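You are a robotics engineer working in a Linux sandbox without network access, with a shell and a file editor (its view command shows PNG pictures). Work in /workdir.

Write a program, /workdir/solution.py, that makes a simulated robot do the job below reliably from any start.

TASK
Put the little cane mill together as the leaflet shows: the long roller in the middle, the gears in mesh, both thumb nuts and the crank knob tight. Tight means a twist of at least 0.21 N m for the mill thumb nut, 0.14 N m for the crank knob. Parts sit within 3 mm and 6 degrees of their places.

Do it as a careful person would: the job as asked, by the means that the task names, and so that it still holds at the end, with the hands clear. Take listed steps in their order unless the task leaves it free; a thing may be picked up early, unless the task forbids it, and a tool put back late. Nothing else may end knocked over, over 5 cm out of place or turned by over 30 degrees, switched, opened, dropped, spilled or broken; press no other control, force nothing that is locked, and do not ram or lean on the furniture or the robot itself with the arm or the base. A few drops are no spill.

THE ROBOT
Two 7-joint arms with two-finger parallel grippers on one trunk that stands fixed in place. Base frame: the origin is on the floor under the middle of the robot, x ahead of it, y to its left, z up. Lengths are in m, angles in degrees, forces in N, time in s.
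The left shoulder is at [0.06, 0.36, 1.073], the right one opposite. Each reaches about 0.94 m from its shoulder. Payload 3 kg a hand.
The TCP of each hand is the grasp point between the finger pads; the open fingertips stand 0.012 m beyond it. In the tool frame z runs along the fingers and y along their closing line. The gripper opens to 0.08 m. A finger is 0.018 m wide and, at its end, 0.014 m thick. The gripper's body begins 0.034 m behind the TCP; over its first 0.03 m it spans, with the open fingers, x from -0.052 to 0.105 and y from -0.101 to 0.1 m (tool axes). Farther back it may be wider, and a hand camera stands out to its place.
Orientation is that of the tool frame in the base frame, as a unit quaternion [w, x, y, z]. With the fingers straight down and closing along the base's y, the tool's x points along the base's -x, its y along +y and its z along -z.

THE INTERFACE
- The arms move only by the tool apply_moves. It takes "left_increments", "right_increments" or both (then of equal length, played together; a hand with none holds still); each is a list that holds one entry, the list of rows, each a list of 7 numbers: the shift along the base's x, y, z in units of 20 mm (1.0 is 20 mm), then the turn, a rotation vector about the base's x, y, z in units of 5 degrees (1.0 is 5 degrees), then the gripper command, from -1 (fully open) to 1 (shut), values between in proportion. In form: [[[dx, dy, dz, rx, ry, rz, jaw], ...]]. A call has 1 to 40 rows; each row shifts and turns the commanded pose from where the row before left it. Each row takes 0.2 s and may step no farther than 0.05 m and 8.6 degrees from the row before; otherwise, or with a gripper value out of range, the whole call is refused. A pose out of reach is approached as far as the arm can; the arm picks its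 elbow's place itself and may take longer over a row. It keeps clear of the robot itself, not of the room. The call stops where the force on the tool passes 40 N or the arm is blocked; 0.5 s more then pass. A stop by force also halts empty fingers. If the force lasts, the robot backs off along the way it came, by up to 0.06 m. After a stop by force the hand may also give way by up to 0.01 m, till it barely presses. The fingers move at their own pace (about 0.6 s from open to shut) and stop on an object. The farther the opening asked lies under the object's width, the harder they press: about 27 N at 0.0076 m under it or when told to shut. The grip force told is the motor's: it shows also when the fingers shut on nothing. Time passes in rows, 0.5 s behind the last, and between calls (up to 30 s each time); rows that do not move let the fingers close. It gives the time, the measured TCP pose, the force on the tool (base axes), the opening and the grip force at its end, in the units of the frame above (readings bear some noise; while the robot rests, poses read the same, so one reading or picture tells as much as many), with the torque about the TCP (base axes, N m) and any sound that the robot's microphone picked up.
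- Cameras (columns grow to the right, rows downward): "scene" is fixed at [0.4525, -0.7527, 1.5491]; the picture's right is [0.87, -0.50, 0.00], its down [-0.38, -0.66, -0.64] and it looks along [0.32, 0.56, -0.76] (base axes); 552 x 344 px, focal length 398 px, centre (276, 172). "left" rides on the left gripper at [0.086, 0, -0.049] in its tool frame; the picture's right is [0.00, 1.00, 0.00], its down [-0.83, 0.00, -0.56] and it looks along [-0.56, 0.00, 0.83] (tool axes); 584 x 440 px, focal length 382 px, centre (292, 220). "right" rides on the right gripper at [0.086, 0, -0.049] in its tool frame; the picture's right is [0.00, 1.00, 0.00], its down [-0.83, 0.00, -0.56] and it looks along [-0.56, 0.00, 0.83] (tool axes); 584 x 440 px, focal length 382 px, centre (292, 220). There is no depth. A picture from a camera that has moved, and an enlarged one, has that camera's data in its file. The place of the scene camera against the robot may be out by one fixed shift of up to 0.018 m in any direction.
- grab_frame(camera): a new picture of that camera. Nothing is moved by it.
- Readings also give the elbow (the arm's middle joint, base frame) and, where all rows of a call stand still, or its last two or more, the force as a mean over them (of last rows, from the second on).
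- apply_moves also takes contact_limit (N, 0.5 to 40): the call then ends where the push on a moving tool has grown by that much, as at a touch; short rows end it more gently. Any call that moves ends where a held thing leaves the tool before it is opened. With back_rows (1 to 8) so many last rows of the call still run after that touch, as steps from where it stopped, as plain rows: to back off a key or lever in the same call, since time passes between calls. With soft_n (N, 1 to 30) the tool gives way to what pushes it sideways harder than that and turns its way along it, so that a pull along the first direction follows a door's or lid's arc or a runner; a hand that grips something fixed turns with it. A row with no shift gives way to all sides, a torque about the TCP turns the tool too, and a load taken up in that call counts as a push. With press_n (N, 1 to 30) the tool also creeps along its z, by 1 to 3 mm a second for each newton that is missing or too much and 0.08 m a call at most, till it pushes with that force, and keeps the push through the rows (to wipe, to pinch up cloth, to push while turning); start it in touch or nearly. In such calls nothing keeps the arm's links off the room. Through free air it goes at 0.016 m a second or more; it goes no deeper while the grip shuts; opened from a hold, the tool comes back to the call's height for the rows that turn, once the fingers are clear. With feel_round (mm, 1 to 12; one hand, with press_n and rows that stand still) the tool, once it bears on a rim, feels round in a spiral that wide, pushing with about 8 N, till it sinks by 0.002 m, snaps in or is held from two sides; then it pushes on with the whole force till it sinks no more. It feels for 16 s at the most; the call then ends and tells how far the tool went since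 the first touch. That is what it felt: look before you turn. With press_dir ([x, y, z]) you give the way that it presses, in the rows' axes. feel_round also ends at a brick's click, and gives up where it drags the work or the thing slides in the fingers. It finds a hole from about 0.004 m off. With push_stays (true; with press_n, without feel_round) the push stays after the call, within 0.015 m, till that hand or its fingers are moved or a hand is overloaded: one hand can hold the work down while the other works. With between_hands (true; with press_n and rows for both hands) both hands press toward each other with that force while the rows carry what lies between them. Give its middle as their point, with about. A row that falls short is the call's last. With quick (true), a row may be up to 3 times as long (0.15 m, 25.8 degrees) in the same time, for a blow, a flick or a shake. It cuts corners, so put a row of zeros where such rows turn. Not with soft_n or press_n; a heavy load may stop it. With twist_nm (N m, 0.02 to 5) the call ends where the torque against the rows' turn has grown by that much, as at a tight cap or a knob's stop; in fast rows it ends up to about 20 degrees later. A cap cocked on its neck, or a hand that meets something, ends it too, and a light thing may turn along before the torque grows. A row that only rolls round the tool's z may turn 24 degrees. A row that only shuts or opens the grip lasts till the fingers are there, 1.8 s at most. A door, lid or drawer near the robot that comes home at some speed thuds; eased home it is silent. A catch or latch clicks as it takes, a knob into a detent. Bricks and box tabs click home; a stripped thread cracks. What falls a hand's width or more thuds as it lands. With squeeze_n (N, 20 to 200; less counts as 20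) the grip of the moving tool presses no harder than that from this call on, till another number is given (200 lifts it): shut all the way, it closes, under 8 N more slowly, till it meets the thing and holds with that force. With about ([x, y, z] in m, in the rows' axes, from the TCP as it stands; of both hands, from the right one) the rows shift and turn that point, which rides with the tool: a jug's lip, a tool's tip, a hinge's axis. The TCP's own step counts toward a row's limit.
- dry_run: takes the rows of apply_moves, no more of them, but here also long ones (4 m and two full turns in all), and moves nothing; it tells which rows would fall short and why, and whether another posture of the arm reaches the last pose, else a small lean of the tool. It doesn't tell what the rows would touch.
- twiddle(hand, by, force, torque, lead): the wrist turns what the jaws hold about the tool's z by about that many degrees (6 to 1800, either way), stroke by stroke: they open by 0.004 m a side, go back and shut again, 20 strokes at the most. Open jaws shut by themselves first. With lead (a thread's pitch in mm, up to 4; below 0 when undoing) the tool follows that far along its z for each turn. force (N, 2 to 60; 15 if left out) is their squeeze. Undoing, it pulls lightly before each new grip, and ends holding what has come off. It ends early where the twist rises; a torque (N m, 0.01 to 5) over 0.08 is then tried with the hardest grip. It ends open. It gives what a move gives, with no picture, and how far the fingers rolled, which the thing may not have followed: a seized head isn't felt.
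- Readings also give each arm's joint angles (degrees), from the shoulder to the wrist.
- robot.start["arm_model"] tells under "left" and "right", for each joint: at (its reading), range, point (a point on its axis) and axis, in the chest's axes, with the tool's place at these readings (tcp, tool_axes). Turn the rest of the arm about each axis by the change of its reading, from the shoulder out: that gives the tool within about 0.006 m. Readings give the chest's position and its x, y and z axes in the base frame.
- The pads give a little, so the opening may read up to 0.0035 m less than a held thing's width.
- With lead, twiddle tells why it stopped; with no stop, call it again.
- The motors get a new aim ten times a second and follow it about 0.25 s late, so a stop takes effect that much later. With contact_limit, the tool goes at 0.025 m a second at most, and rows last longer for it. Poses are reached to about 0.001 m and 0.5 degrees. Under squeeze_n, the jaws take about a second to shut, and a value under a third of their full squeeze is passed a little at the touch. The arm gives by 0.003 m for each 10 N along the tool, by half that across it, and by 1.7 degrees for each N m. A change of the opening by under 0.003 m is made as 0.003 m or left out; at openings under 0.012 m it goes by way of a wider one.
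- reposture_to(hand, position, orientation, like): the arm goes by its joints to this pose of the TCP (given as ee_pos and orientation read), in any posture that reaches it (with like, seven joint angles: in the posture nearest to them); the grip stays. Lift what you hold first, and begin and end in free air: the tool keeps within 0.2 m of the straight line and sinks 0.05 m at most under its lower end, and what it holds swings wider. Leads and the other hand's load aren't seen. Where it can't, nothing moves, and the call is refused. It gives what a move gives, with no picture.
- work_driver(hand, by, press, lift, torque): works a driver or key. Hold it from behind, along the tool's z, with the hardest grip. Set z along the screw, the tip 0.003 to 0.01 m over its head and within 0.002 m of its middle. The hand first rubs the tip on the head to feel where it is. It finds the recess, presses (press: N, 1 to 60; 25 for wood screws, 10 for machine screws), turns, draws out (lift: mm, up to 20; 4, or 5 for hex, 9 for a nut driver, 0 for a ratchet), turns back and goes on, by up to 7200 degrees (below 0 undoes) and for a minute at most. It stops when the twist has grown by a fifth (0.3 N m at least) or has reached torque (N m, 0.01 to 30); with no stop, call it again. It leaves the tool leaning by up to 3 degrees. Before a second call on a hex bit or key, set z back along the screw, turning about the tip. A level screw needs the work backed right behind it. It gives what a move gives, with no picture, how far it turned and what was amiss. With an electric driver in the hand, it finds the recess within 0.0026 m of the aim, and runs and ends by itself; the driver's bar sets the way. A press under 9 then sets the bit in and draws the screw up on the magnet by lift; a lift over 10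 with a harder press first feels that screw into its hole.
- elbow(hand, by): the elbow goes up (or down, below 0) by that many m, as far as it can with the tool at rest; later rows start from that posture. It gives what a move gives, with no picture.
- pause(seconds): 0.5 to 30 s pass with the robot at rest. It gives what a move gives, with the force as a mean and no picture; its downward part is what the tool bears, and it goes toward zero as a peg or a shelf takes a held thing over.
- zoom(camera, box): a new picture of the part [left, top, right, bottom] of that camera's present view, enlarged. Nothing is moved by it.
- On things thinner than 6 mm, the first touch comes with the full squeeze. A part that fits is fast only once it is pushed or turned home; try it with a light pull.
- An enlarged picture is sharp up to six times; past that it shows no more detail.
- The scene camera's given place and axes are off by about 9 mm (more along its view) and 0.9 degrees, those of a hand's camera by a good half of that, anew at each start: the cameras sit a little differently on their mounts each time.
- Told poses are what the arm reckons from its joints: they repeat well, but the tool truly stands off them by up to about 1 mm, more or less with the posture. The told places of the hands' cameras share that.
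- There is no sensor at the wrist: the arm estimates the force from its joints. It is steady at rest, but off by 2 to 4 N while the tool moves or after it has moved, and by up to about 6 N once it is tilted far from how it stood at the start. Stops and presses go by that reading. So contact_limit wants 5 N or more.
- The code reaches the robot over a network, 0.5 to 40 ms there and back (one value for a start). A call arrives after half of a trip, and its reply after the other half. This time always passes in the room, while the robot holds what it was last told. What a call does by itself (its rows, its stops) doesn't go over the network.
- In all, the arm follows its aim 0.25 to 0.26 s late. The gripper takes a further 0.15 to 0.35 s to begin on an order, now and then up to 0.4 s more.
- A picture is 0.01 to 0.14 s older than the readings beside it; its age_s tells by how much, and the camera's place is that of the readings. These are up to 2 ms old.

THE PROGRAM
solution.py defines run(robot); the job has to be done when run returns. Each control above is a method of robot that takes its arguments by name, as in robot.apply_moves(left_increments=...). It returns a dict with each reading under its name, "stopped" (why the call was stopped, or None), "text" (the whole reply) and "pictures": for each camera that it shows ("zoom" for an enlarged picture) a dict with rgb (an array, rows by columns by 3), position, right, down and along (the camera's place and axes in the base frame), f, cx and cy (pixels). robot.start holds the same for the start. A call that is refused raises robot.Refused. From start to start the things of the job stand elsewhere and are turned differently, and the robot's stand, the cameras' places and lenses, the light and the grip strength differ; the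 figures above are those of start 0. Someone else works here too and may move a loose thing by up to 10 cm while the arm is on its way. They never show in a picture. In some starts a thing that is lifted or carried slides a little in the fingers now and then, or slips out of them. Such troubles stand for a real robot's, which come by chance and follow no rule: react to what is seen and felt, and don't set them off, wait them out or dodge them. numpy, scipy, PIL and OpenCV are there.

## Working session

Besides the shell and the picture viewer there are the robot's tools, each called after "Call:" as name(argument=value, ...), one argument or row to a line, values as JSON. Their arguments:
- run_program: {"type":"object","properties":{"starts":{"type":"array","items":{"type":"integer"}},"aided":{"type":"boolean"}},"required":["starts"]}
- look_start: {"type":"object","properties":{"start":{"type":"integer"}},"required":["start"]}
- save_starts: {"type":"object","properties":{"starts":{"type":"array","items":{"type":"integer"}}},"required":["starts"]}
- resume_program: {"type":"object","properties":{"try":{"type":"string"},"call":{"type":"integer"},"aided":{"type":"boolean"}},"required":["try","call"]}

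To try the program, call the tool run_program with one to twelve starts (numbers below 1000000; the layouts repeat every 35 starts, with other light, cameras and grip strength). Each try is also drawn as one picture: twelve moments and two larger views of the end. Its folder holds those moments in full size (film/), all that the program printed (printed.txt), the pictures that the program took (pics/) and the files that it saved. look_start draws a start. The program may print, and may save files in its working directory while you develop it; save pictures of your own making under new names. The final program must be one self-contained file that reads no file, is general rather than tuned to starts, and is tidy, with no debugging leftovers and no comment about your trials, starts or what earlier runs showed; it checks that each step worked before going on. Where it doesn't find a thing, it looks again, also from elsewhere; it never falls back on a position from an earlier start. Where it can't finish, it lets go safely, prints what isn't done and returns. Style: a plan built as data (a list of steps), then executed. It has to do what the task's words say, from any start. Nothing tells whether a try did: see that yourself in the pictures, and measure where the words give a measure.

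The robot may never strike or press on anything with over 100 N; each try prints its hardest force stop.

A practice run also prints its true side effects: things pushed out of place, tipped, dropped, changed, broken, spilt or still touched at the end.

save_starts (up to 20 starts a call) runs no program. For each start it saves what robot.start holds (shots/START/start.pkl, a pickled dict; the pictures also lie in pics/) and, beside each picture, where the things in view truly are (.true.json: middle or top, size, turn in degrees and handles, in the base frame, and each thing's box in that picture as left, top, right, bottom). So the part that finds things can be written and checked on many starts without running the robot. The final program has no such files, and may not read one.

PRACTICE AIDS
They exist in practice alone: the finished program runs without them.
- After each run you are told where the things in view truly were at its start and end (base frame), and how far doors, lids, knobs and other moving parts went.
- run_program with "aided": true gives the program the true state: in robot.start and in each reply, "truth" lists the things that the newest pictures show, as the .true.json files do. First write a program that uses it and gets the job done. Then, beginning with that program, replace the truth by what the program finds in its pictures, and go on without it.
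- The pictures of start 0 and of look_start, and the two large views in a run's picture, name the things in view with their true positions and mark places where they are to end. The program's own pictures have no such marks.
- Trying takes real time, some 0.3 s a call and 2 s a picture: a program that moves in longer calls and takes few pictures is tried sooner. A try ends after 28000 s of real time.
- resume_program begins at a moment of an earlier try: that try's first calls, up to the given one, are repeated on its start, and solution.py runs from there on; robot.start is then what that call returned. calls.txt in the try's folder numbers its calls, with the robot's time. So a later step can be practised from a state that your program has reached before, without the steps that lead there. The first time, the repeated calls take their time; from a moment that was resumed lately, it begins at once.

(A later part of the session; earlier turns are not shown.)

Call:
run_program(
  starts=[78,79,80,81,82,83,84,85,86,87,88,89],
)

```text
start 78: the program ran to its end; ended at 1934 s after 1094 calls; force stops 0; side effects: none; picture: runs/077_start78/film.png
truly, at the start (base frame, m): cane mill base middle [0.784, -0.095, 0.799], turned -90.0 degrees; mill bush middle [0.777, 0.281, 0.743], turned -88.0 degrees; mill bush middle [0.717, 0.279, 0.743], turned -88.0 degrees; short mill roller middle [0.857, 0.283, 0.797], turned -88.0 degrees; mill gear middle [0.647, 0.276, 0.741], turned -88.0 degrees; mill bush middle [0.808, 0.199, 0.743], turned -109.0 degrees; mill bush middle [0.771, 0.241, 0.743], turned 2.0 degrees; long mill roller middle [0.862, 0.113, 0.81], turned -88.0 degrees; mill gear middle [0.65, 0.191, 0.741], turned -88.0 degrees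; mill bush middle [0.783, 0.111, 0.743], turned -88.0 degrees; mill bush middle [0.723, 0.109, 0.743], turned -88.0 degrees; short mill roller middle [0.86, 0.198, 0.797], turned -88.0 degrees; mill gear middle [0.653, 0.106, 0.741], turned -88.0 degrees; mill spacer middle [0.867, -0.415, 0.78], turned -90.0 degrees; mill spacer middle [0.867, -0.475, 0.78], turned -90.0 degrees; mill top plate middle [0.74, -0.37, 0.747], turned -90.0 degrees
truly, at the end (base frame, m): cane mill base middle [0.679, -0.087, 0.799], turned -144.0 degrees; mill bush middle [0.718, -0.069, 0.849], turned -128.0 degrees; short mill roller middle [0.65, -0.119, 0.813], turned -129.0 degrees; mill gear middle [0.717, -0.068, 0.865], turned -20.0 degrees; mill bush middle [0.685, -0.095, 0.849], turned 7.0 degrees; long mill roller middle [0.685, -0.095, 0.826], turned -149.0 degrees; mill gear middle [0.685, -0.095, 0.865], turned -63.0 degrees; short mill roller middle [0.718, -0.069, 0.814], turned -109.0 degrees; mill gear middle [0.649, -0.12, 0.865], turned -38.0 degrees; mill spacer middle [0.764, -0.036, 0.794], turned -17.0 degrees; mill spacer middle [0.603, -0.154, 0.794], turned -54.0 degrees; mill top plate middle [0.684, -0.095, 0.845], turned 36.0 degrees; mill crank middle [0.631, -0.38, 0.764], turned -96.0 degrees; mill thumb nut middle [0.764, -0.035, 0.857], turned -94.0 degrees; mill thumb nut middle [0.603, -0.153, 0.857], turned -102.0 degrees; crank knob middle [0.655, -0.455, 0.742], turned -90.0 degrees
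fit the crank at +0 mm, 142 mm up: the crank does not sit well in the fingers
fit the crank at +0 mm, 142 mm up: the right hand did not get where it was sent
fit the crank at +0 mm, 142 mm up: the crank slipped out of the fingers
fit the crank at +0 mm, 142 mm up: the fingers met something beside the crank
fit the crank at +0 mm, 142 mm up: the fingers met something beside the crank
fit the crank at +0 mm, 142 mm up: the fingers met something beside the crank
fit the crank at +0 mm, 142 mm up: the fingers met something beside the crank
Not done: fit the crank at +0 mm, 142 mm up; fit the crank knob at +0 mm, 162 mm up; tighten the crank knob at +0 mm

start 79: the program ran to its end; ended at 2235 s after 1167 calls; force stops 0; side effects: none; picture: runs/077_start79/film.png
truly, at the start (base frame, m): cane mill base middle [0.764, -0.065, 0.799], turned -170.0 degrees; mill bush middle [0.753, 0.288, 0.743], turned -80.0 degrees; mill bush middle [0.694, 0.277, 0.743], turned -80.0 degrees; short mill roller middle [0.832, 0.301, 0.797], turned -80.0 degrees; mill gear middle [0.625, 0.265, 0.741], turned -80.0 degrees; mill bush middle [0.753, 0.236, 0.743], turned 54.0 degrees; mill bush middle [0.792, 0.179, 0.743], turned -34.0 degrees; long mill roller middle [0.861, 0.134, 0.81], turned -80.0 degrees; mill gear middle [0.64, 0.182, 0.741], turned -80.0 degrees; mill bush middle [0.798, 0.122, 0.743], turned -83.0 degrees; mill bush middle [0.723, 0.11, 0.743], turned -80.0 degrees; short mill roller middle [0.847, 0.217, 0.797], turned -80.0 degrees; mill gear middle [0.654, 0.098, 0.741], turned -80.0 degrees; mill spacer middle [0.857, -0.446, 0.78], turned -94.0 degrees; mill spacer middle [0.853, -0.506, 0.78], turned -94.0 degrees; mill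 top plate middle [0.734, -0.392, 0.747], turned -94.0 degrees
truly, at the end (base frame, m): cane mill base middle [0.679, -0.044, 0.799], turned 175.0 degrees; mill bush middle [0.637, -0.047, 0.849], turned -85.0 degrees; short mill roller middle [0.721, -0.057, 0.813], turned 117.0 degrees; mill gear middle [0.721, -0.057, 0.865], turned 122.0 degrees; mill bush middle [0.678, -0.052, 0.849], turned 35.0 degrees; long mill roller middle [0.678, -0.052, 0.827], turned -63.0 degrees; mill gear middle [0.677, -0.052, 0.865], turned 27.0 degrees; short mill roller middle [0.637, -0.047, 0.814], turned 85.0 degrees; mill gear middle [0.637, -0.047, 0.865], turned 180.0 degrees; mill spacer middle [0.778, -0.062, 0.794], turned -58.0 degrees; mill spacer middle [0.578, -0.043, 0.794], turned -64.0 degrees; mill top plate middle [0.679, -0.052, 0.845], turned 175.0 degrees; mill crank middle [0.658, -0.021, 0.904], turned 122.0 degrees; mill thumb nut middle [0.579, -0.043, 0.857], turned -104.0 degrees; mill thumb nut middle [0.778, -0.062, 0.857], turned -104.0 degrees; crank knob middle [0.677, -0.052, 0.895], turned -120.0 degrees
The mill is put together.

start 80: the program ran to its end; ended at 2073 s after 1098 calls; force stops 1, the hardest at 40 N; side effects: none; picture: runs/077_start80/film.png
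truly, at the start (base frame, m): cane mill base middle [0.805, -0.091, 0.799], turned 11.0 degrees; mill bush middle [0.78, 0.235, 0.743], turned -90.0 degrees; mill bush middle [0.72, 0.235, 0.743], turned -90.0 degrees; short mill roller middle [0.86, 0.235, 0.797], turned -90.0 degrees; mill gear middle [0.65, 0.235, 0.741], turned -90.0 degrees; mill bush middle [0.795, 0.119, 0.743], turned -90.0 degrees; mill bush middle [0.727, 0.109, 0.743], turned 151.0 degrees; long mill roller middle [0.86, 0.065, 0.81], turned -90.0 degrees; mill gear middle [0.65, 0.15, 0.741], turned -90.0 degrees; mill bush middle [0.792, 0.065, 0.743], turned 105.0 degrees; mill bush middle [0.72, 0.065, 0.743], turned -90.0 degrees; short mill roller middle [0.86, 0.15, 0.797], turned -90.0 degrees; mill gear middle [0.65, 0.065, 0.741], turned -90.0 degrees; mill spacer middle [0.877, -0.469, 0.78], turned -85.0 degrees; mill spacer middle [0.882, -0.529, 0.78], turned -85.0 degrees; mill top plate middle [0.747, -0.435, 0.747], turned -85.0 degrees
truly, at the end (base frame, m): cane mill base middle [0.671, -0.127, 0.799], turned 52.0 degrees; short mill roller middle [0.638, -0.154, 0.814], turned 149.0 degrees; mill gear middle [0.638, -0.154, 0.865], turned -117.0 degrees; mill bush middle [0.691, -0.089, 0.849], turned 104.0 degrees; long mill roller middle [0.664, -0.122, 0.827], turned -68.0 degrees; mill gear middle [0.664, -0.121, 0.865], turned 21.0 degrees; short mill roller middle [0.691, -0.089, 0.813], turned 175.0 degrees; mill gear middle [0.691, -0.089, 0.865], turned -90.0 degrees; mill spacer middle [0.602, -0.201, 0.794], turned -53.0 degrees; mill spacer middle [0.726, -0.044, 0.794], turned -55.0 degrees; mill top plate middle [0.664, -0.122, 0.845], turned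 51.0 degrees; mill crank middle [0.647, -0.089, 0.904], turned 117.0 degrees; mill thumb nut middle [0.602, -0.2, 0.857], turned -101.0 degrees; mill thumb nut middle [0.726, -0.044, 0.857], turned -100.0 degrees; crank knob middle [0.664, -0.121, 0.895], turned 174.0 degrees; mill gear tray middle [0.762, -0.433, 0.743], turned -85.0 degrees
The mill is put together.

start 81: the program ran to its end; ended at 2659 s after 1404 calls; force stops 0; side effects: none; picture: runs/077_start81/film.png
truly, at the start (base frame, m): cane mill base middle [0.777, -0.022, 0.799], turned 26.0 degrees; mill bush middle [0.763, 0.34, 0.743], turned -87.0 degrees; mill bush middle [0.703, 0.337, 0.743], turned -87.0 degrees; short mill roller middle [0.843, 0.345, 0.797], turned -87.0 degrees; mill gear middle [0.633, 0.333, 0.741], turned -87.0 degrees; mill bush middle [0.762, 0.218, 0.743], turned -106.0 degrees; mill bush middle [0.795, 0.265, 0.743], turned -3.0 degrees; long mill roller middle [0.852, 0.175, 0.81], turned -87.0 degrees; mill gear middle [0.638, 0.248, 0.741], turned -87.0 degrees; mill bush middle [0.773, 0.17, 0.743], turned -87.0 degrees; mill bush middle [0.713, 0.167, 0.743], turned -87.0 degrees; short mill roller middle [0.848, 0.26, 0.797], turned -87.0 degrees; mill gear middle [0.643, 0.163, 0.741], turned -87.0 degrees; mill spacer middle [0.873, -0.373, 0.78], turned -94.0 degrees; mill spacer middle [0.868, -0.433, 0.78], turned -94.0 degrees; mill top plate middle [0.749, -0.318, 0.747], turned -94.0 degrees
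truly, at the end (base frame, m): cane mill base middle [0.673, -0.029, 0.799], turned -18.0 degrees; short mill roller middle [0.716, -0.035, 0.813], turned -83.0 degrees; mill gear middle [0.636, -0.006, 0.865], turned -79.0 degrees; long mill roller middle [0.676, -0.021, 0.827], turned 109.0 degrees; mill gear middle [0.716, -0.035, 0.865], turned -78.0 degrees; mill bush middle [0.636, -0.007, 0.849], turned -91.0 degrees; short mill roller middle [0.636, -0.006, 0.813], turned -84.0 degrees; mill gear middle [0.675, -0.02, 0.865], turned -159.0 degrees; mill spacer middle [0.77, -0.053, 0.794], turned -82.0 degrees; mill spacer middle [0.58, 0.011, 0.794], turned -56.0 degrees; mill top plate middle [0.676, -0.021, 0.845], turned -18.0 degrees; mill crank middle [0.661, 0.013, 0.904], turned 114.0 degrees; mill thumb nut middle [0.581, 0.011, 0.857], turned -94.0 degrees; mill thumb nut middle [0.77, -0.052, 0.857], turned -99.0 degrees; crank knob middle [0.675, -0.02, 0.895], turned 51.0 degrees; mill gear tray middle [0.765, -0.32, 0.743], turned -94.0 degrees
fit the crank at +0 mm, 142 mm up: the crank is no longer where it was
fit the crank at +0 mm, 142 mm up: the right hand did not get where it was sent
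fit the crank at +0 mm, 142 mm up: the crank is not seen in its seat
The mill is put together.

start 82: the program ran to its end; ended at 2400 s after 692 calls; force stops 0; side effects: none; picture: runs/077_start82/film.png
truly, at the start (base frame, m): cane mill base middle [0.771, 0.011, 0.799], turned -91.0 degrees; mill bush middle [0.77, 0.391, 0.743], turned -86.0 degrees; mill bush middle [0.711, 0.387, 0.743], turned -86.0 degrees; short mill roller middle [0.85, 0.396, 0.797], turned -86.0 degrees; mill gear middle [0.641, 0.382, 0.741], turned -86.0 degrees; mill bush middle [0.792, 0.337, 0.743], turned 104.0 degrees; mill bush middle [0.716, 0.302, 0.743], turned -86.0 degrees; long mill roller middle [0.861, 0.226, 0.81], turned -86.0 degrees; mill gear middle [0.646, 0.298, 0.741], turned -86.0 degrees; mill bush middle [0.781, 0.221, 0.743], turned -86.0 degrees; mill bush middle [0.721, 0.217, 0.743], turned -86.0 degrees; short mill roller middle [0.856, 0.311, 0.797], turned -86.0 degrees; mill gear middle [0.652, 0.213, 0.741], turned -86.0 degrees; mill spacer middle [0.848, -0.353, 0.78], turned -98.0 degrees; mill spacer middle [0.84, -0.412, 0.78], turned -98.0 degrees; mill top plate middle [0.728, -0.29, 0.747], turned -98.0 degrees
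truly, at the end (base frame, m): cane mill base middle [0.714, 0.018, 0.799], turned -62.0 degrees; short mill roller middle [0.741, -0.015, 0.813], turned -107.0 degrees; mill gear middle [0.641, 0.382, 0.741], turned -86.0 degrees; mill bush middle [0.792, 0.337, 0.743], turned 104.0 degrees; mill bush middle [0.716, 0.302, 0.743], turned -86.0 degrees; long mill roller middle [0.882, 0.09, 0.749], turned 74.0 degrees; mill gear middle [0.646, 0.298, 0.741], turned -86.0 degrees; mill bush middle [0.781, 0.221, 0.743], turned -86.0 degrees; short mill roller middle [0.701, 0.059, 0.813], turned -108.0 degrees; mill gear middle [0.652, 0.213, 0.741], turned -86.0 degrees; mill spacer middle [0.848, -0.353, 0.78], turned -98.0 degrees; mill spacer middle [0.84, -0.412, 0.78], turned -98.0 degrees; mill top plate middle [0.728, -0.29, 0.747], turned -98.0 degrees; mill crank middle [0.804, -0.237, 0.766], turned -98.0 degrees; mill thumb nut middle [0.656, -0.194, 0.741], turned -98.0 degrees; mill thumb nut middle [0.644, -0.279, 0.741], turned -98.0 degrees
fit the long roller at +0 mm, 22 mm up: the long roller slipped out of the fingers
fit the long roller at +0 mm, 22 mm up: no long roller is to be found
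fit the long roller at +0 mm, 22 mm up: no long roller is to be found
fit the long roller at +0 mm, 22 mm up: no long roller is to be found
Not done: fit the long roller at +0 mm, 22 mm up; fit the spacer at -100 mm, 18 mm up; fit the spacer at +100 mm, 18 mm up; fit the top plate at +0 mm, 110 mm up; fit the bush at -42 mm, 110 mm up; fit the bush at +42 mm, 110 mm up; fit the bush at +0 mm, 110 mm up; fit the thumb nut at -100 mm, 128 mm up; tighten the thumb nut at -100 mm; fit the thumb nut at +100 mm, 128 mm up; tighten the thumb nut at +100 mm; fit the gear at -42 mm, 128 mm up; fit the gear at +0 mm, 128 mm up; fit the gear at +42 mm, 128 mm up; fit the crank at +0 mm, 142 mm up; fit the crank knob at +0 mm, 162 mm up; tighten the crank knob at +0 mm

start 83: the program ran to its end; ended at 2086 s after 1115 calls; force stops 0; side effects: none; picture: runs/077_start83/film.png
truly, at the start (base frame, m): cane mill base middle [0.782, 0.017, 0.799], turned -86.0 degrees; mill bush middle [0.78, 0.385, 0.743], turned -90.0 degrees; mill bush middle [0.72, 0.385, 0.743], turned -90.0 degrees; short mill roller middle [0.86, 0.385, 0.797], turned -90.0 degrees; mill gear middle [0.65, 0.385, 0.741], turned -90.0 degrees; mill bush middle [0.78, 0.3, 0.743], turned -90.0 degrees; mill bush middle [0.758, 0.342, 0.743], turned 180.0 degrees; long mill roller middle [0.86, 0.215, 0.81], turned -90.0 degrees; mill gear middle [0.65, 0.3, 0.741], turned -90.0 degrees; mill bush middle [0.78, 0.215, 0.743], turned -90.0 degrees; mill bush middle [0.72, 0.215, 0.743], turned -90.0 degrees; short mill roller middle [0.86, 0.3, 0.797], turned -90.0 degrees; mill gear middle [0.65, 0.215, 0.741], turned -90.0 degrees; mill spacer middle [0.878, -0.312, 0.78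], turned -86.0 degrees; mill spacer middle [0.882, -0.372, 0.78], turned -86.0 degrees; mill top plate middle [0.748, -0.276, 0.747], turned -86.0 degrees
truly, at the end (base frame, m): cane mill base middle [0.694, 0.015, 0.799], turned -41.0 degrees; mill bush middle [0.668, 0.05, 0.849], turned -106.0 degrees; short mill roller middle [0.731, -0.006, 0.813], turned 170.0 degrees; mill gear middle [0.731, -0.006, 0.865], turned 175.0 degrees; mill bush middle [0.7, 0.023, 0.849], turned 119.0 degrees; long mill roller middle [0.7, 0.023, 0.827], turned -157.0 degrees; mill gear middle [0.699, 0.023, 0.865], turned -66.0 degrees; short mill roller middle [0.669, 0.05, 0.813], turned 170.0 degrees; mill gear middle [0.669, 0.05, 0.865], turned -95.0 degrees; mill spacer middle [0.775, -0.044, 0.794], turned -114.0 degrees; mill spacer middle [0.624, 0.087, 0.794], turned -45.0 degrees; mill top plate middle [0.7, 0.022, 0.845], turned -41.0 degrees; mill crank middle [0.682, 0.056, 0.904], turned 118.0 degrees; mill thumb nut middle [0.775, -0.044, 0.857], turned -119.0 degrees; mill thumb nut middle [0.624, 0.087, 0.857], turned -103.0 degrees; crank knob middle [0.7, 0.023, 0.895], turned 176.0 degrees
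fit the bush at -42 mm, 20 mm up: the bush is no longer where it was
The mill is put together.

start 84: the program ran to its end; ended at 2182 s after 1208 calls; force stops 1, the hardest at 40 N; side effects: none; picture: runs/077_start84/film.png
truly, at the start (base frame, m): cane mill base middle [0.828, -0.125, 0.799], turned 171.0 degrees; mill bush middle [0.797, 0.285, 0.743], turned -97.0 degrees; mill bush middle [0.737, 0.292, 0.743], turned -97.0 degrees; short mill roller middle [0.877, 0.276, 0.797], turned -97.0 degrees; mill gear middle [0.668, 0.3, 0.741], turned -97.0 degrees; mill bush middle [0.765, 0.229, 0.743], turned -141.0 degrees; mill bush middle [0.712, 0.169, 0.743], turned -128.0 degrees; long mill roller middle [0.857, 0.107, 0.81], turned -97.0 degrees; mill gear middle [0.658, 0.215, 0.741], turned -97.0 degrees; mill bush middle [0.765, 0.13, 0.743], turned -142.0 degrees; mill bush middle [0.718, 0.123, 0.743], turned -97.0 degrees; short mill roller middle [0.867, 0.191, 0.797], turned -97.0 degrees; mill gear middle [0.648, 0.131, 0.741], turned -97.0 degrees; mill spacer middle [0.868, -0.424, 0.78], turned -91.0 degrees; mill spacer middle [0.867, -0.484, 0.78], turned -91.0 degrees; mill top plate middle [0.742, -0.377, 0.747], turned -91.0 degrees
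truly, at the end (base frame, m): cane mill base middle [0.68, -0.041, 0.799], turned 142.0 degrees; short mill roller middle [0.707, -0.074, 0.813], turned 87.0 degrees; mill gear middle [0.674, -0.048, 0.865], turned 24.0 degrees; mill bush middle [0.641, -0.021, 0.849], turned -109.0 degrees; long mill roller middle [0.674, -0.048, 0.827], turned -66.0 degrees; mill gear middle [0.707, -0.074, 0.865], turned 92.0 degrees; mill bush middle [0.674, -0.048, 0.849], turned -126.0 degrees; short mill roller middle [0.641, -0.021, 0.813], turned 84.0 degrees; mill gear middle [0.641, -0.021, 0.865], turned 89.0 degrees; mill spacer middle [0.754, -0.109, 0.794], turned -89.0 degrees; mill spacer middle [0.596, 0.013, 0.794], turned -65.0 degrees; mill top plate middle [0.675, -0.048, 0.845], turned -38.0 degrees; mill crank middle [0.656, -0.015, 0.904], turned 119.0 degrees; mill thumb nut middle [0.596, 0.013, 0.857], turned -92.0 degrees; mill thumb nut middle [0.754, -0.109, 0.857], turned -104.0 degrees; crank knob middle [0.674, -0.047, 0.895], turned -93.0 degrees
fit the bush at +42 mm, 110 mm up: the bush is no longer where it was
fit the crank at +0 mm, 142 mm up: the fingers did not close on the crank
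The mill is put together.

start 85: the program ran to its end; ended at 2642 s after 1405 calls; force stops 4, the hardest at 40 N; side effects: none; picture: runs/077_start85/film.png
truly, at the start (base frame, m): cane mill base middle [0.755, -0.129, 0.799], turned 176.0 degrees; mill bush middle [0.779, 0.255, 0.743], turned -91.0 degrees; mill bush middle [0.719, 0.256, 0.743], turned -91.0 degrees; short mill roller middle [0.859, 0.255, 0.797], turned -91.0 degrees; mill gear middle [0.649, 0.256, 0.741], turned -91.0 degrees; mill bush middle [0.79, 0.196, 0.743], turned -16.0 degrees; mill bush middle [0.806, 0.136, 0.743], turned 122.0 degrees; long mill roller middle [0.858, 0.085, 0.81], turned -91.0 degrees; mill gear middle [0.648, 0.171, 0.741], turned -91.0 degrees; mill bush middle [0.798, 0.087, 0.743], turned 66.0 degrees; mill bush middle [0.718, 0.086, 0.743], turned -91.0 degrees; short mill roller middle [0.858, 0.17, 0.797], turned -91.0 degrees; mill gear middle [0.648, 0.086, 0.741], turned -91.0 degrees; mill spacer middle [0.857, -0.475, 0.78], turned -92.0 degrees; mill spacer middle [0.855, -0.535, 0.78], turned -92.0 degrees; mill top plate middle [0.732, -0.425, 0.747], turned -92.0 degrees
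truly, at the end (base frame, m): cane mill base middle [0.674, -0.045, 0.799], turned 170.0 degrees; short mill roller middle [0.714, -0.061, 0.813], turned 110.0 degrees; mill gear middle [0.673, -0.054, 0.865], turned 27.0 degrees; mill bush middle [0.673, -0.054, 0.849], turned 114.0 degrees; long mill roller middle [0.673, -0.054, 0.827], turned -66.0 degrees; mill gear middle [0.714, -0.061, 0.865], turned 115.0 degrees; mill bush middle [0.632, -0.045, 0.849], turned 112.0 degrees; short mill roller middle [0.632, -0.045, 0.814], turned 106.0 degrees; mill gear middle [0.632, -0.045, 0.865], turned 111.0 degrees; mill spacer middle [0.771, -0.07, 0.794], turned -64.0 degrees; mill spacer middle [0.573, -0.037, 0.794], turned -40.0 degrees; mill top plate middle [0.673, -0.053, 0.845], turned -10.0 degrees; mill crank middle [0.656, -0.021, 0.904], turned 119.0 degrees; mill thumb nut middle [0.771, -0.07, 0.857], turned -105.0 degrees; mill thumb nut middle [0.574, -0.036, 0.857], turned -86.0 degrees; crank knob middle [0.673, -0.053, 0.895], turned -125.0 degrees
fit the crank at +0 mm, 142 mm up: the crank is not seen in its seat
The mill is put together.

start 86: the program ran to its end; ended at 2171 s after 1223 calls; force stops 1, the hardest at 40 N; side effects: none; picture: runs/077_start86/film.png
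truly, at the start (base frame, m): cane mill base middle [0.742, -0.001, 0.799], turned -176.0 degrees; mill bush middle [0.785, 0.386, 0.743], turned -93.0 degrees; mill bush middle [0.725, 0.389, 0.743], turned -93.0 degrees; short mill roller middle [0.865, 0.382, 0.797], turned -93.0 degrees; mill gear middle [0.655, 0.392, 0.741], turned -93.0 degrees; mill bush middle [0.781, 0.301, 0.743], turned -93.0 degrees; mill bush middle [0.726, 0.278, 0.743], turned 107.0 degrees; long mill roller middle [0.857, 0.212, 0.81], turned -93.0 degrees; mill gear middle [0.651, 0.307, 0.741], turned -93.0 degrees; mill bush middle [0.765, 0.213, 0.743], turned 46.0 degrees; mill bush middle [0.717, 0.219, 0.743], turned -93.0 degrees; short mill roller middle [0.861, 0.297, 0.797], turned -93.0 degrees; mill gear middle [0.647, 0.222, 0.741], turned -93.0 degrees; mill spacer middle [0.879, -0.309, 0.78], turned -76.0 degrees; mill spacer middle [0.893, -0.367, 0.78], turned -76.0 degrees; mill top plate middle [0.745, -0.295, 0.747], turned -76.0 degrees
truly, at the end (base frame, m): cane mill base middle [0.679, -0.022, 0.799], turned 167.0 degrees; short mill roller middle [0.636, -0.02, 0.813], turned 108.0 degrees; mill gear middle [0.719, -0.041, 0.865], turned 108.0 degrees; mill bush middle [0.677, -0.03, 0.849], turned -111.0 degrees; long mill roller middle [0.678, -0.03, 0.827], turned -68.0 degrees; mill gear middle [0.636, -0.02, 0.865], turned 113.0 degrees; mill bush middle [0.636, -0.02, 0.849], turned -85.0 degrees; short mill roller middle [0.719, -0.041, 0.813], turned 104.0 degrees; mill gear middle [0.677, -0.029, 0.865], turned 22.0 degrees; mill spacer middle [0.775, -0.053, 0.794], turned -64.0 degrees; mill spacer middle [0.58, -0.008, 0.794], turned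 -42.0 degrees; mill top plate middle [0.677, -0.03, 0.845], turned -13.0 degrees; mill crank middle [0.661, 0.004, 0.904], turned 117.0 degrees; mill thumb nut middle [0.775, -0.053, 0.857], turned -106.0 degrees; mill thumb nut middle [0.58, -0.008, 0.857], turned -77.0 degrees; crank knob middle [0.677, -0.029, 0.895], turned -100.0 degrees
The mill is put together.

start 87: the program ran to its end; ended at 2182 s after 1139 calls; force stops 0; side effects: none; picture: runs/077_start87/film.png
truly, at the start (base frame, m): cane mill base middle [0.772, -0.135, 0.799], turned -10.0 degrees; mill bush middle [0.802, 0.226, 0.743], turned -105.0 degrees; mill bush middle [0.744, 0.242, 0.743], turned -105.0 degrees; short mill roller middle [0.879, 0.205, 0.797], turned -105.0 degrees; mill gear middle [0.676, 0.26, 0.741], turned -105.0 degrees; mill bush middle [0.781, 0.117, 0.743], turned 9.0 degrees; mill bush middle [0.722, 0.159, 0.743], turned -105.0 degrees; long mill roller middle [0.835, 0.041, 0.81], turned -105.0 degrees; mill gear middle [0.654, 0.178, 0.741], turned -105.0 degrees; mill bush middle [0.758, 0.062, 0.743], turned -105.0 degrees; mill bush middle [0.7, 0.077, 0.743], turned -105.0 degrees; short mill roller middle [0.857, 0.123, 0.797], turned -105.0 degrees; mill gear middle [0.632, 0.096, 0.741], turned -105.0 degrees; mill spacer middle [0.862, -0.486, 0.78], turned -90.0 degrees; mill spacer middle [0.862, -0.546, 0.78], turned -90.0 degrees; mill top plate middle [0.735, -0.44, 0.747], turned -90.0 degrees
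truly, at the end (base frame, m): cane mill base middle [0.675, -0.071, 0.799], turned -4.0 degrees; mill bush middle [0.634, -0.059, 0.849], turned -105.0 degrees; short mill roller middle [0.634, -0.059, 0.814], turned 83.0 degrees; mill gear middle [0.634, -0.059, 0.865], turned 88.0 degrees; long mill roller middle [0.676, -0.063, 0.827], turned -58.0 degrees; mill gear middle [0.676, -0.063, 0.865], turned 33.0 degrees; mill bush middle [0.676, -0.063, 0.849], turned -89.0 degrees; short mill roller middle [0.719, -0.067, 0.813], turned 114.0 degrees; mill gear middle [0.719, -0.067, 0.865], turned 119.0 degrees; mill spacer middle [0.775, -0.069, 0.794], turned -48.0 degrees; mill spacer middle [0.575, -0.057, 0.794], turned -50.0 degrees; mill top plate middle [0.676, -0.063, 0.845], turned -4.0 degrees; mill crank middle [0.653, -0.034, 0.904], turned 127.0 degrees; mill thumb nut middle [0.776, -0.069, 0.857], turned -97.0 degrees; mill thumb nut middle [0.576, -0.057, 0.857], turned -80.0 degrees; crank knob middle [0.675, -0.063, 0.895], turned -86.0 degrees
fit the crank knob at +0 mm, 162 mm up: the crank knob is no longer where it was
The mill is put together.

start 88: the program ran to its end; ended at 2274 s after 1156 calls; force stops 0; side effects: none; picture: runs/077_start88/film.png
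truly, at the start (base frame, m): cane mill base middle [0.837, -0.03, 0.799], turned 98.0 degrees; mill bush middle [0.78, 0.335, 0.743], turned -90.0 degrees; mill bush middle [0.72, 0.335, 0.743], turned -90.0 degrees; short mill roller middle [0.86, 0.335, 0.797], turned -90.0 degrees; mill gear middle [0.65, 0.335, 0.741], turned -90.0 degrees; mill bush middle [0.77, 0.286, 0.743], turned -18.0 degrees; mill bush middle [0.707, 0.284, 0.743], turned 173.0 degrees; long mill roller middle [0.86, 0.165, 0.81], turned -90.0 degrees; mill gear middle [0.65, 0.25, 0.741], turned -90.0 degrees; mill bush middle [0.796, 0.16, 0.743], turned -10.0 degrees; mill bush middle [0.72, 0.165, 0.743], turned -90.0 degrees; short mill roller middle [0.86, 0.25, 0.797], turned -90.0 degrees; mill gear middle [0.65, 0.165, 0.741], turned -90.0 degrees; mill spacer middle [0.861, -0.361, 0.78], turned -85.0 degrees; mill spacer middle [0.866, -0.421, 0.78], turned -85.0 degrees; mill top plate middle [0.731, -0.326, 0.747], turned -85.0 degrees
truly, at the end (base frame, m): cane mill base middle [0.679, -0.002, 0.799], turned 159.0 degrees; mill bush middle [0.638, 0.006, 0.849], turned -88.0 degrees; mill bush middle [0.677, -0.01, 0.849], turned -159.0 degrees; mill gear middle [0.715, -0.027, 0.865], turned 89.0 degrees; long mill roller middle [0.677, -0.009, 0.827], turned -66.0 degrees; mill gear middle [0.638, 0.006, 0.865], turned 96.0 degrees; short mill roller middle [0.638, 0.006, 0.813], turned 91.0 degrees; mill gear middle [0.677, -0.009, 0.865], turned 25.0 degrees; mill spacer middle [0.583, 0.027, 0.794], turned -43.0 degrees; mill top plate middle [0.677, -0.01, 0.845], turned -22.0 degrees; mill crank middle [0.659, 0.023, 0.904], turned 119.0 degrees; mill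 thumb nut middle [0.583, 0.026, 0.857], turned -97.0 degrees; crank knob middle [0.677, -0.009, 0.895], turned -123.0 degrees; mill gear tray middle [0.746, -0.325, 0.743], turned -85.0 degrees
fit the bush at +42 mm, 20 mm up: the fingers did not close on the bush
The mill is put together.

start 89: the program ran to its end; ended at 2424 s after 1322 calls; force stops 0; side effects: none; picture: runs/077_start89/film.png
truly, at the start (base frame, m): cane mill base middle [0.824, -0.087, 0.799], turned 72.0 degrees; mill bush middle [0.78, 0.285, 0.743], turned -90.0 degrees; mill bush middle [0.72, 0.285, 0.743], turned -90.0 degrees; short mill roller middle [0.86, 0.285, 0.797], turned -90.0 degrees; mill gear middle [0.65, 0.285, 0.741], turned -90.0 degrees; mill bush middle [0.771, 0.181, 0.743], turned 95.0 degrees; mill bush middle [0.72, 0.2, 0.743], turned -90.0 degrees; long mill roller middle [0.86, 0.115, 0.81], turned -90.0 degrees; mill gear middle [0.65, 0.2, 0.741], turned -90.0 degrees; mill bush middle [0.78, 0.115, 0.743], turned -90.0 degrees; mill bush middle [0.72, 0.115, 0.743], turned -90.0 degrees; short mill roller middle [0.86, 0.2, 0.797], turned -90.0 degrees; mill gear middle [0.65, 0.115, 0.741], turned -90.0 degrees; mill spacer middle [0.864, -0.433, 0.78], turned -92.0 degrees; mill spacer middle [0.862, -0.493, 0.78], turned -92.0 degrees; mill top plate middle [0.739, -0.383, 0.747], turned -92.0 degrees
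truly, at the end (base frame, m): cane mill base middle [0.682, -0.07, 0.799], turned 41.0 degrees; mill bush middle [0.709, -0.035, 0.849], turned -86.0 degrees; short mill roller middle [0.645, -0.09, 0.814], turned 149.0 degrees; mill gear middle [0.71, -0.036, 0.865], turned -123.0 degrees; long mill roller middle [0.677, -0.062, 0.827], turned -59.0 degrees; mill gear middle [0.677, -0.061, 0.865], turned 33.0 degrees; short mill roller middle [0.71, -0.036, 0.813], turned 142.0 degrees; mill gear middle [0.645, -0.09, 0.865], turned -116.0 degrees; mill spacer middle [0.752, 0.002, 0.794], turned -78.0 degrees; mill spacer middle [0.601, -0.13, 0.794], turned -56.0 degrees; mill top plate middle [0.677, -0.063, 0.845], turned 41.0 degrees; mill crank middle [0.656, -0.031, 0.904], turned 126.0 degrees; mill thumb nut middle [0.752, 0.002, 0.857], turned -97.0 degrees; mill thumb nut middle [0.602, -0.129, 0.857], turned -97.0 degrees; crank knob middle [0.677, -0.061, 0.896], turned 154.0 degrees; mill gear tray middle [0.754, -0.383, 0.743], turned -92.0 degrees
fit the crank at +0 mm, 142 mm up: the crank does not sit well in the fingers
fit the crank knob at +0 mm, 162 mm up: the crank knob is no longer where it was
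The mill is put together.
```

View /workdir/runs/077_start78/film.png

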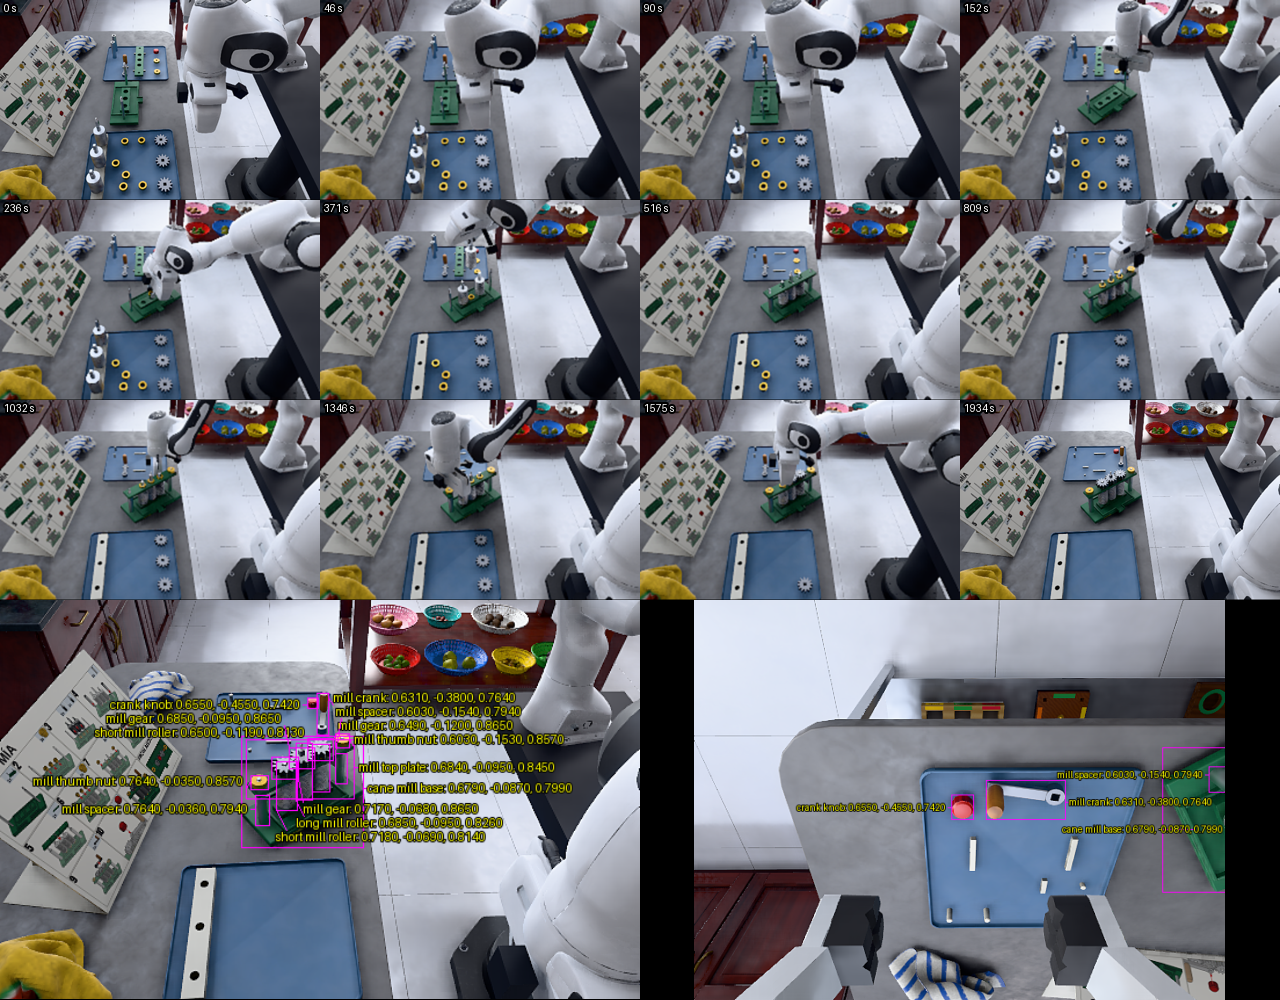

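View /workdir/runs/077_start82/film.png

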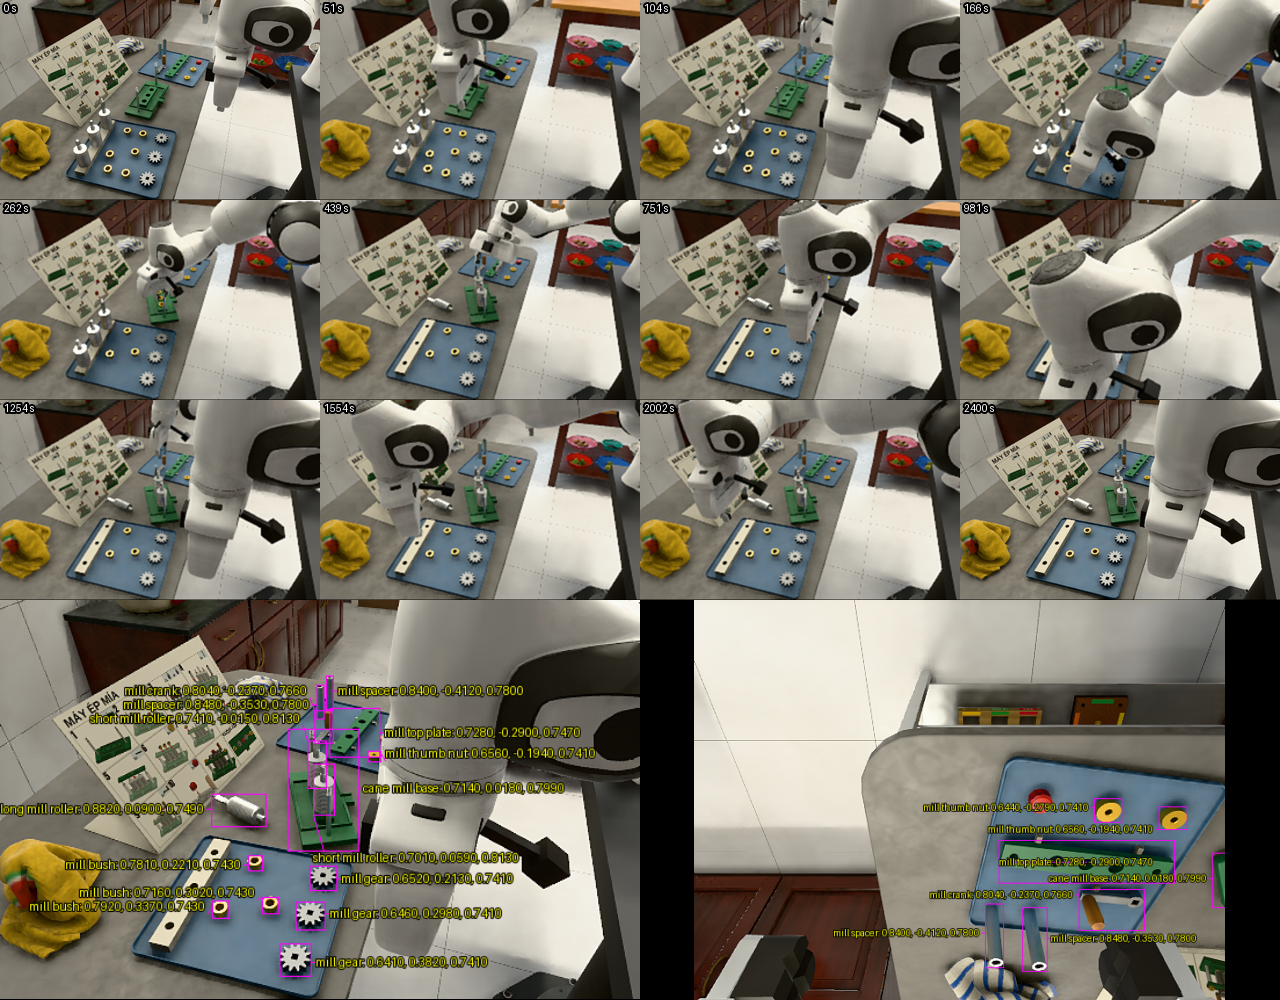

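```bash
cd /workdir && wc src/*.py && cat src/g_handling.py
```

```text
    86    248   2048 src/a_head.py
   182   1259   9308 src/b_shapes.py
   393   2527  20799 src/c_vision.py
   269   1460  12720 src/d_hand.py
   259   1635  13511 src/e_bench.py
   132    764   6718 src/f_tow.py
   141    875   6449 src/g_handling.py
   311   2288  17102 src/gz_strays.py
   385   2131  18146 src/h_steps.py
   112    491   4213 src/p_plan.py
  2270  13678 111014 total
# ---------------------------------------------------------------- taking and placing

@dataclass
class Grip:
    """How a part is held: its width there, how high over its foot the fingertips end (mm),
    the hand's yaws and tilts to choose from, and how far along the part the hand sits (mm)."""
    width: float
    tips: float
    yaws: tuple = (0,)
    tilts: tuple = (0, 10, 20, 30)
    along: float = 0

    def poses(self):
        """The tool's poses in the part's frame."""
        for yaw, tilt in itertools.product(self.yaws, self.tilts):
            height = self.tips + 12 * np.cos(np.radians(tilt)) + 9 * abs(np.sin(np.radians(tilt)))
            yield frame(np.array([self.along, 0, height]) * MM, tool_axes(yaw, tilt))


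GRIPS = {
    BUSH: Grip(26, 11.5), SHORT_ROLLER: Grip(9.8, 107, tilts=(0, 12, 18, 24, 30)),
    LONG_ROLLER: Grip(9.8, 110, tilts=(0, 12, 18, 24, 30)), SPACER: Grip(20, 80),
    PLATE: Grip(40, 2.5, tilts=(0,), along=32), NUT: Grip(30, 3, tilts=(0,)),
    GEAR: Grip(47.3, 4, yaws=(15, 45, 75), tilts=(0, 10)), CRANK: Grip(24, 3, yaws=(0, -10, 10), tilts=(0, 10, 20)),
    KNOB: Grip(28, 7.5, tilts=(0,))}
GAP = 0.006  # between each open finger and the part
HOVER = 0.01  # between a carried part and what it goes onto


def turns(pose, period):
    """The poses in which a part with this period looks the same."""
    return [pose @ flat(0, 0, 0, yaw) for yaw in np.arange(0, 360, period or 15)]


def awkwardness(hand, tool, width, obstacles):
    """How little the hand would like to come down to this pose: 0 is easy, from 10 on it can't be done."""
    strain = max(hand.strain(tool), hand.strain(shifted(tool, 0.1 * UP)) - 0.1)
    if strain > 0.95:
        return 20 + strain
    room = min(clearance(shifted(tool, height * UP), width, obstacles) for height in (0, 0.025, 0.06))
    twist = abs(hand.swing_and_yaw(tool)[1] - hand.middle_yaw(tool) + WRIST_MIDDLE * hand.side)
    return strain ** 2 + twist / 300 + 3 * max(0.0, 1 - room / 0.008) ** 2 + (10 if room < 0.0005 else 0)


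def nearby(points, pose, radius=0.17):
    return points[np.linalg.norm(points[:, :2] - pose[:2, 3], axis=1) < radius]


def swivelled(tool, swivel):
    return frame(tool[:3, 3], turn('z', swivel) @ tool[:3, :3])


def opening_for(width, swivel):
    angle = np.radians(abs(swivel))
    return min(WIDEST, (width + 0.03 * np.sin(angle)) / np.cos(angle) + 2 * GAP)


def take(bench, hand, thing, tool, width, swivel=0):
    """Picks the part up with the tool at this pose in the part's frame, where it is that wide.

    With a swivel the hand comes down turned by so many degrees, and the closing fingers turn the part to suit.
    """
    shape = thing.shape
    hand.jaws(opening_for(width, swivel))
    hover = shifted(swivelled(thing.pose @ tool, swivel), 0.04 * UP)
    bench.travel(hand, shifted(hover, max(0.0, thing.hull[:, 2].max() + 0.02 - hover[2, 3]) * UP))
    bench.forget(thing)
    view, others = hand.look(thing.hull), bench.mill + bench.loose
    seen, share = settle_alike(view, thing, (3, 3, 1.5, 0, 0, 4), (5, 5, 2, 0, 0, 6 if shape.period else 0), others)
    if share < 0.85:
        tipped, tipped_share = settle_freely(view, seen, others, 0.6)
        if tipped_share > max(share + 0.1, 0.7) and separation(seen, tipped) < 0.008:
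            seen, share = tipped, tipped_share
    if share < CONVINCING:
        raise Trouble(f'the {shape.name} is no longer where it was')
    goal = swivelled(seen.pose @ tool, swivel)
    hand.home_in(shifted(goal, 0.022 * UP))
    if hand.go(goal, pace=0.005, contact_limit=9) and hand.position[2] > goal[2, 3] + 0.002:
        raise Trouble(f'the fingers met something beside the {shape.name}')
    if not hand.closes_on(width):
        raise Trouble(f'the fingers did not close on the {shape.name}')
    hand.hold(Thing(shape, hand.pose @ inverse(tool)) if swivel else seen)
    hand.rise(0.03, pace=0.008)


def gauge(hand, others):
    """Measures how the part sits in the fingers. Returns whether the picture showed that."""
    load = hand.load
    sideways = unit(np.cross(hand.pose[:3, 1], load.pose[:3, 2]))
    pivot = frame(hand.position, np.column_stack([sideways, np.cross(load.pose[:3, 2], sideways), load.pose[:3, 2]]))
    view = hand.look(load.hull)
    fits = [fit(view, [load], pivot, (2, 1, 2, 0.5, 2, 2), span, others) for span in ((1.5, 1, 1.5, 0, 2, 0), (8, 0, 8, 0, 15, 0))]
    motion, share = fits[int(fits[1][1] > fits[0][1] + 0.05)]
    if share > CONVINCING:
        hand.held = Thing(load.shape, inverse(hand.pose) @ motion @ load.pose)
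    return share > CONVINCING


def lower(hand, seat, entry, until=-0.006):
    """Lowers the load from just over the entry till it bears. Returns how much it stays short of its seat."""
    goal = seat @ inverse(hand.held.pose)
    for limit in (9, 13):
        poses = [hand.aim]
        for height, pace in ((entry - 0.004, 0.002), (0.004, 0.004), (-0.006, 0.0015)):
            height = max(height, until)
            if goal[2, 3] + height < poses[-1][2, 3] - 1e-4:
                poses += hand.stations(poses[-1], frame((*hand.aim[:2, 3], goal[2, 3] + height), hand.aim[:3, :3]), pace, 8)
        hand.play(poses[1:], contact_limit=limit)
        short = hand.position[2] - goal[2, 3]
        if not max(until, 0) + 0.003 < short < entry - 0.004:
            break
    return short


def feed(hand, seat, entry, until=-0.006):
    """Lowers the load. Where it stops on a rim, it is tried a little nearer to the camera and farther from it,
    which pictures tell least well, and then felt in. Returns whether it came down far enough."""
    enough = until + 0.003 if until > 0 else np.clip(0.35 * entry, 0.003, 0.0055)
    nearer = unit(hand.aim[:3, 0] * [1, 1, 0])
    short = lower(hand, seat, entry, until)
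    for nudge in (1.2, -2.3, 1.1):
        if short >= enough:
            raised = shifted(hand.aim, 0.004 * UP)
            hand.go(raised, shifted(raised, nudge * MM * nearer), pace=0.004)
            short = lower(hand, seat, entry, until)
    for _ in range(3):
        if short >= enough:
            height = hand.position[2]
            hand.feel_round()
            if hand.position[2] > height - 0.001:
                return False
            short = lower(hand, seat, entry, until)
    return -0.0045 < short < enough


def release(bench, hand):
    bench.last_seen = hand.load.middle
    hand.let_go(hand.width + 1.5 * GAP)
    hand.rise(0.045, pace=0.015)
```

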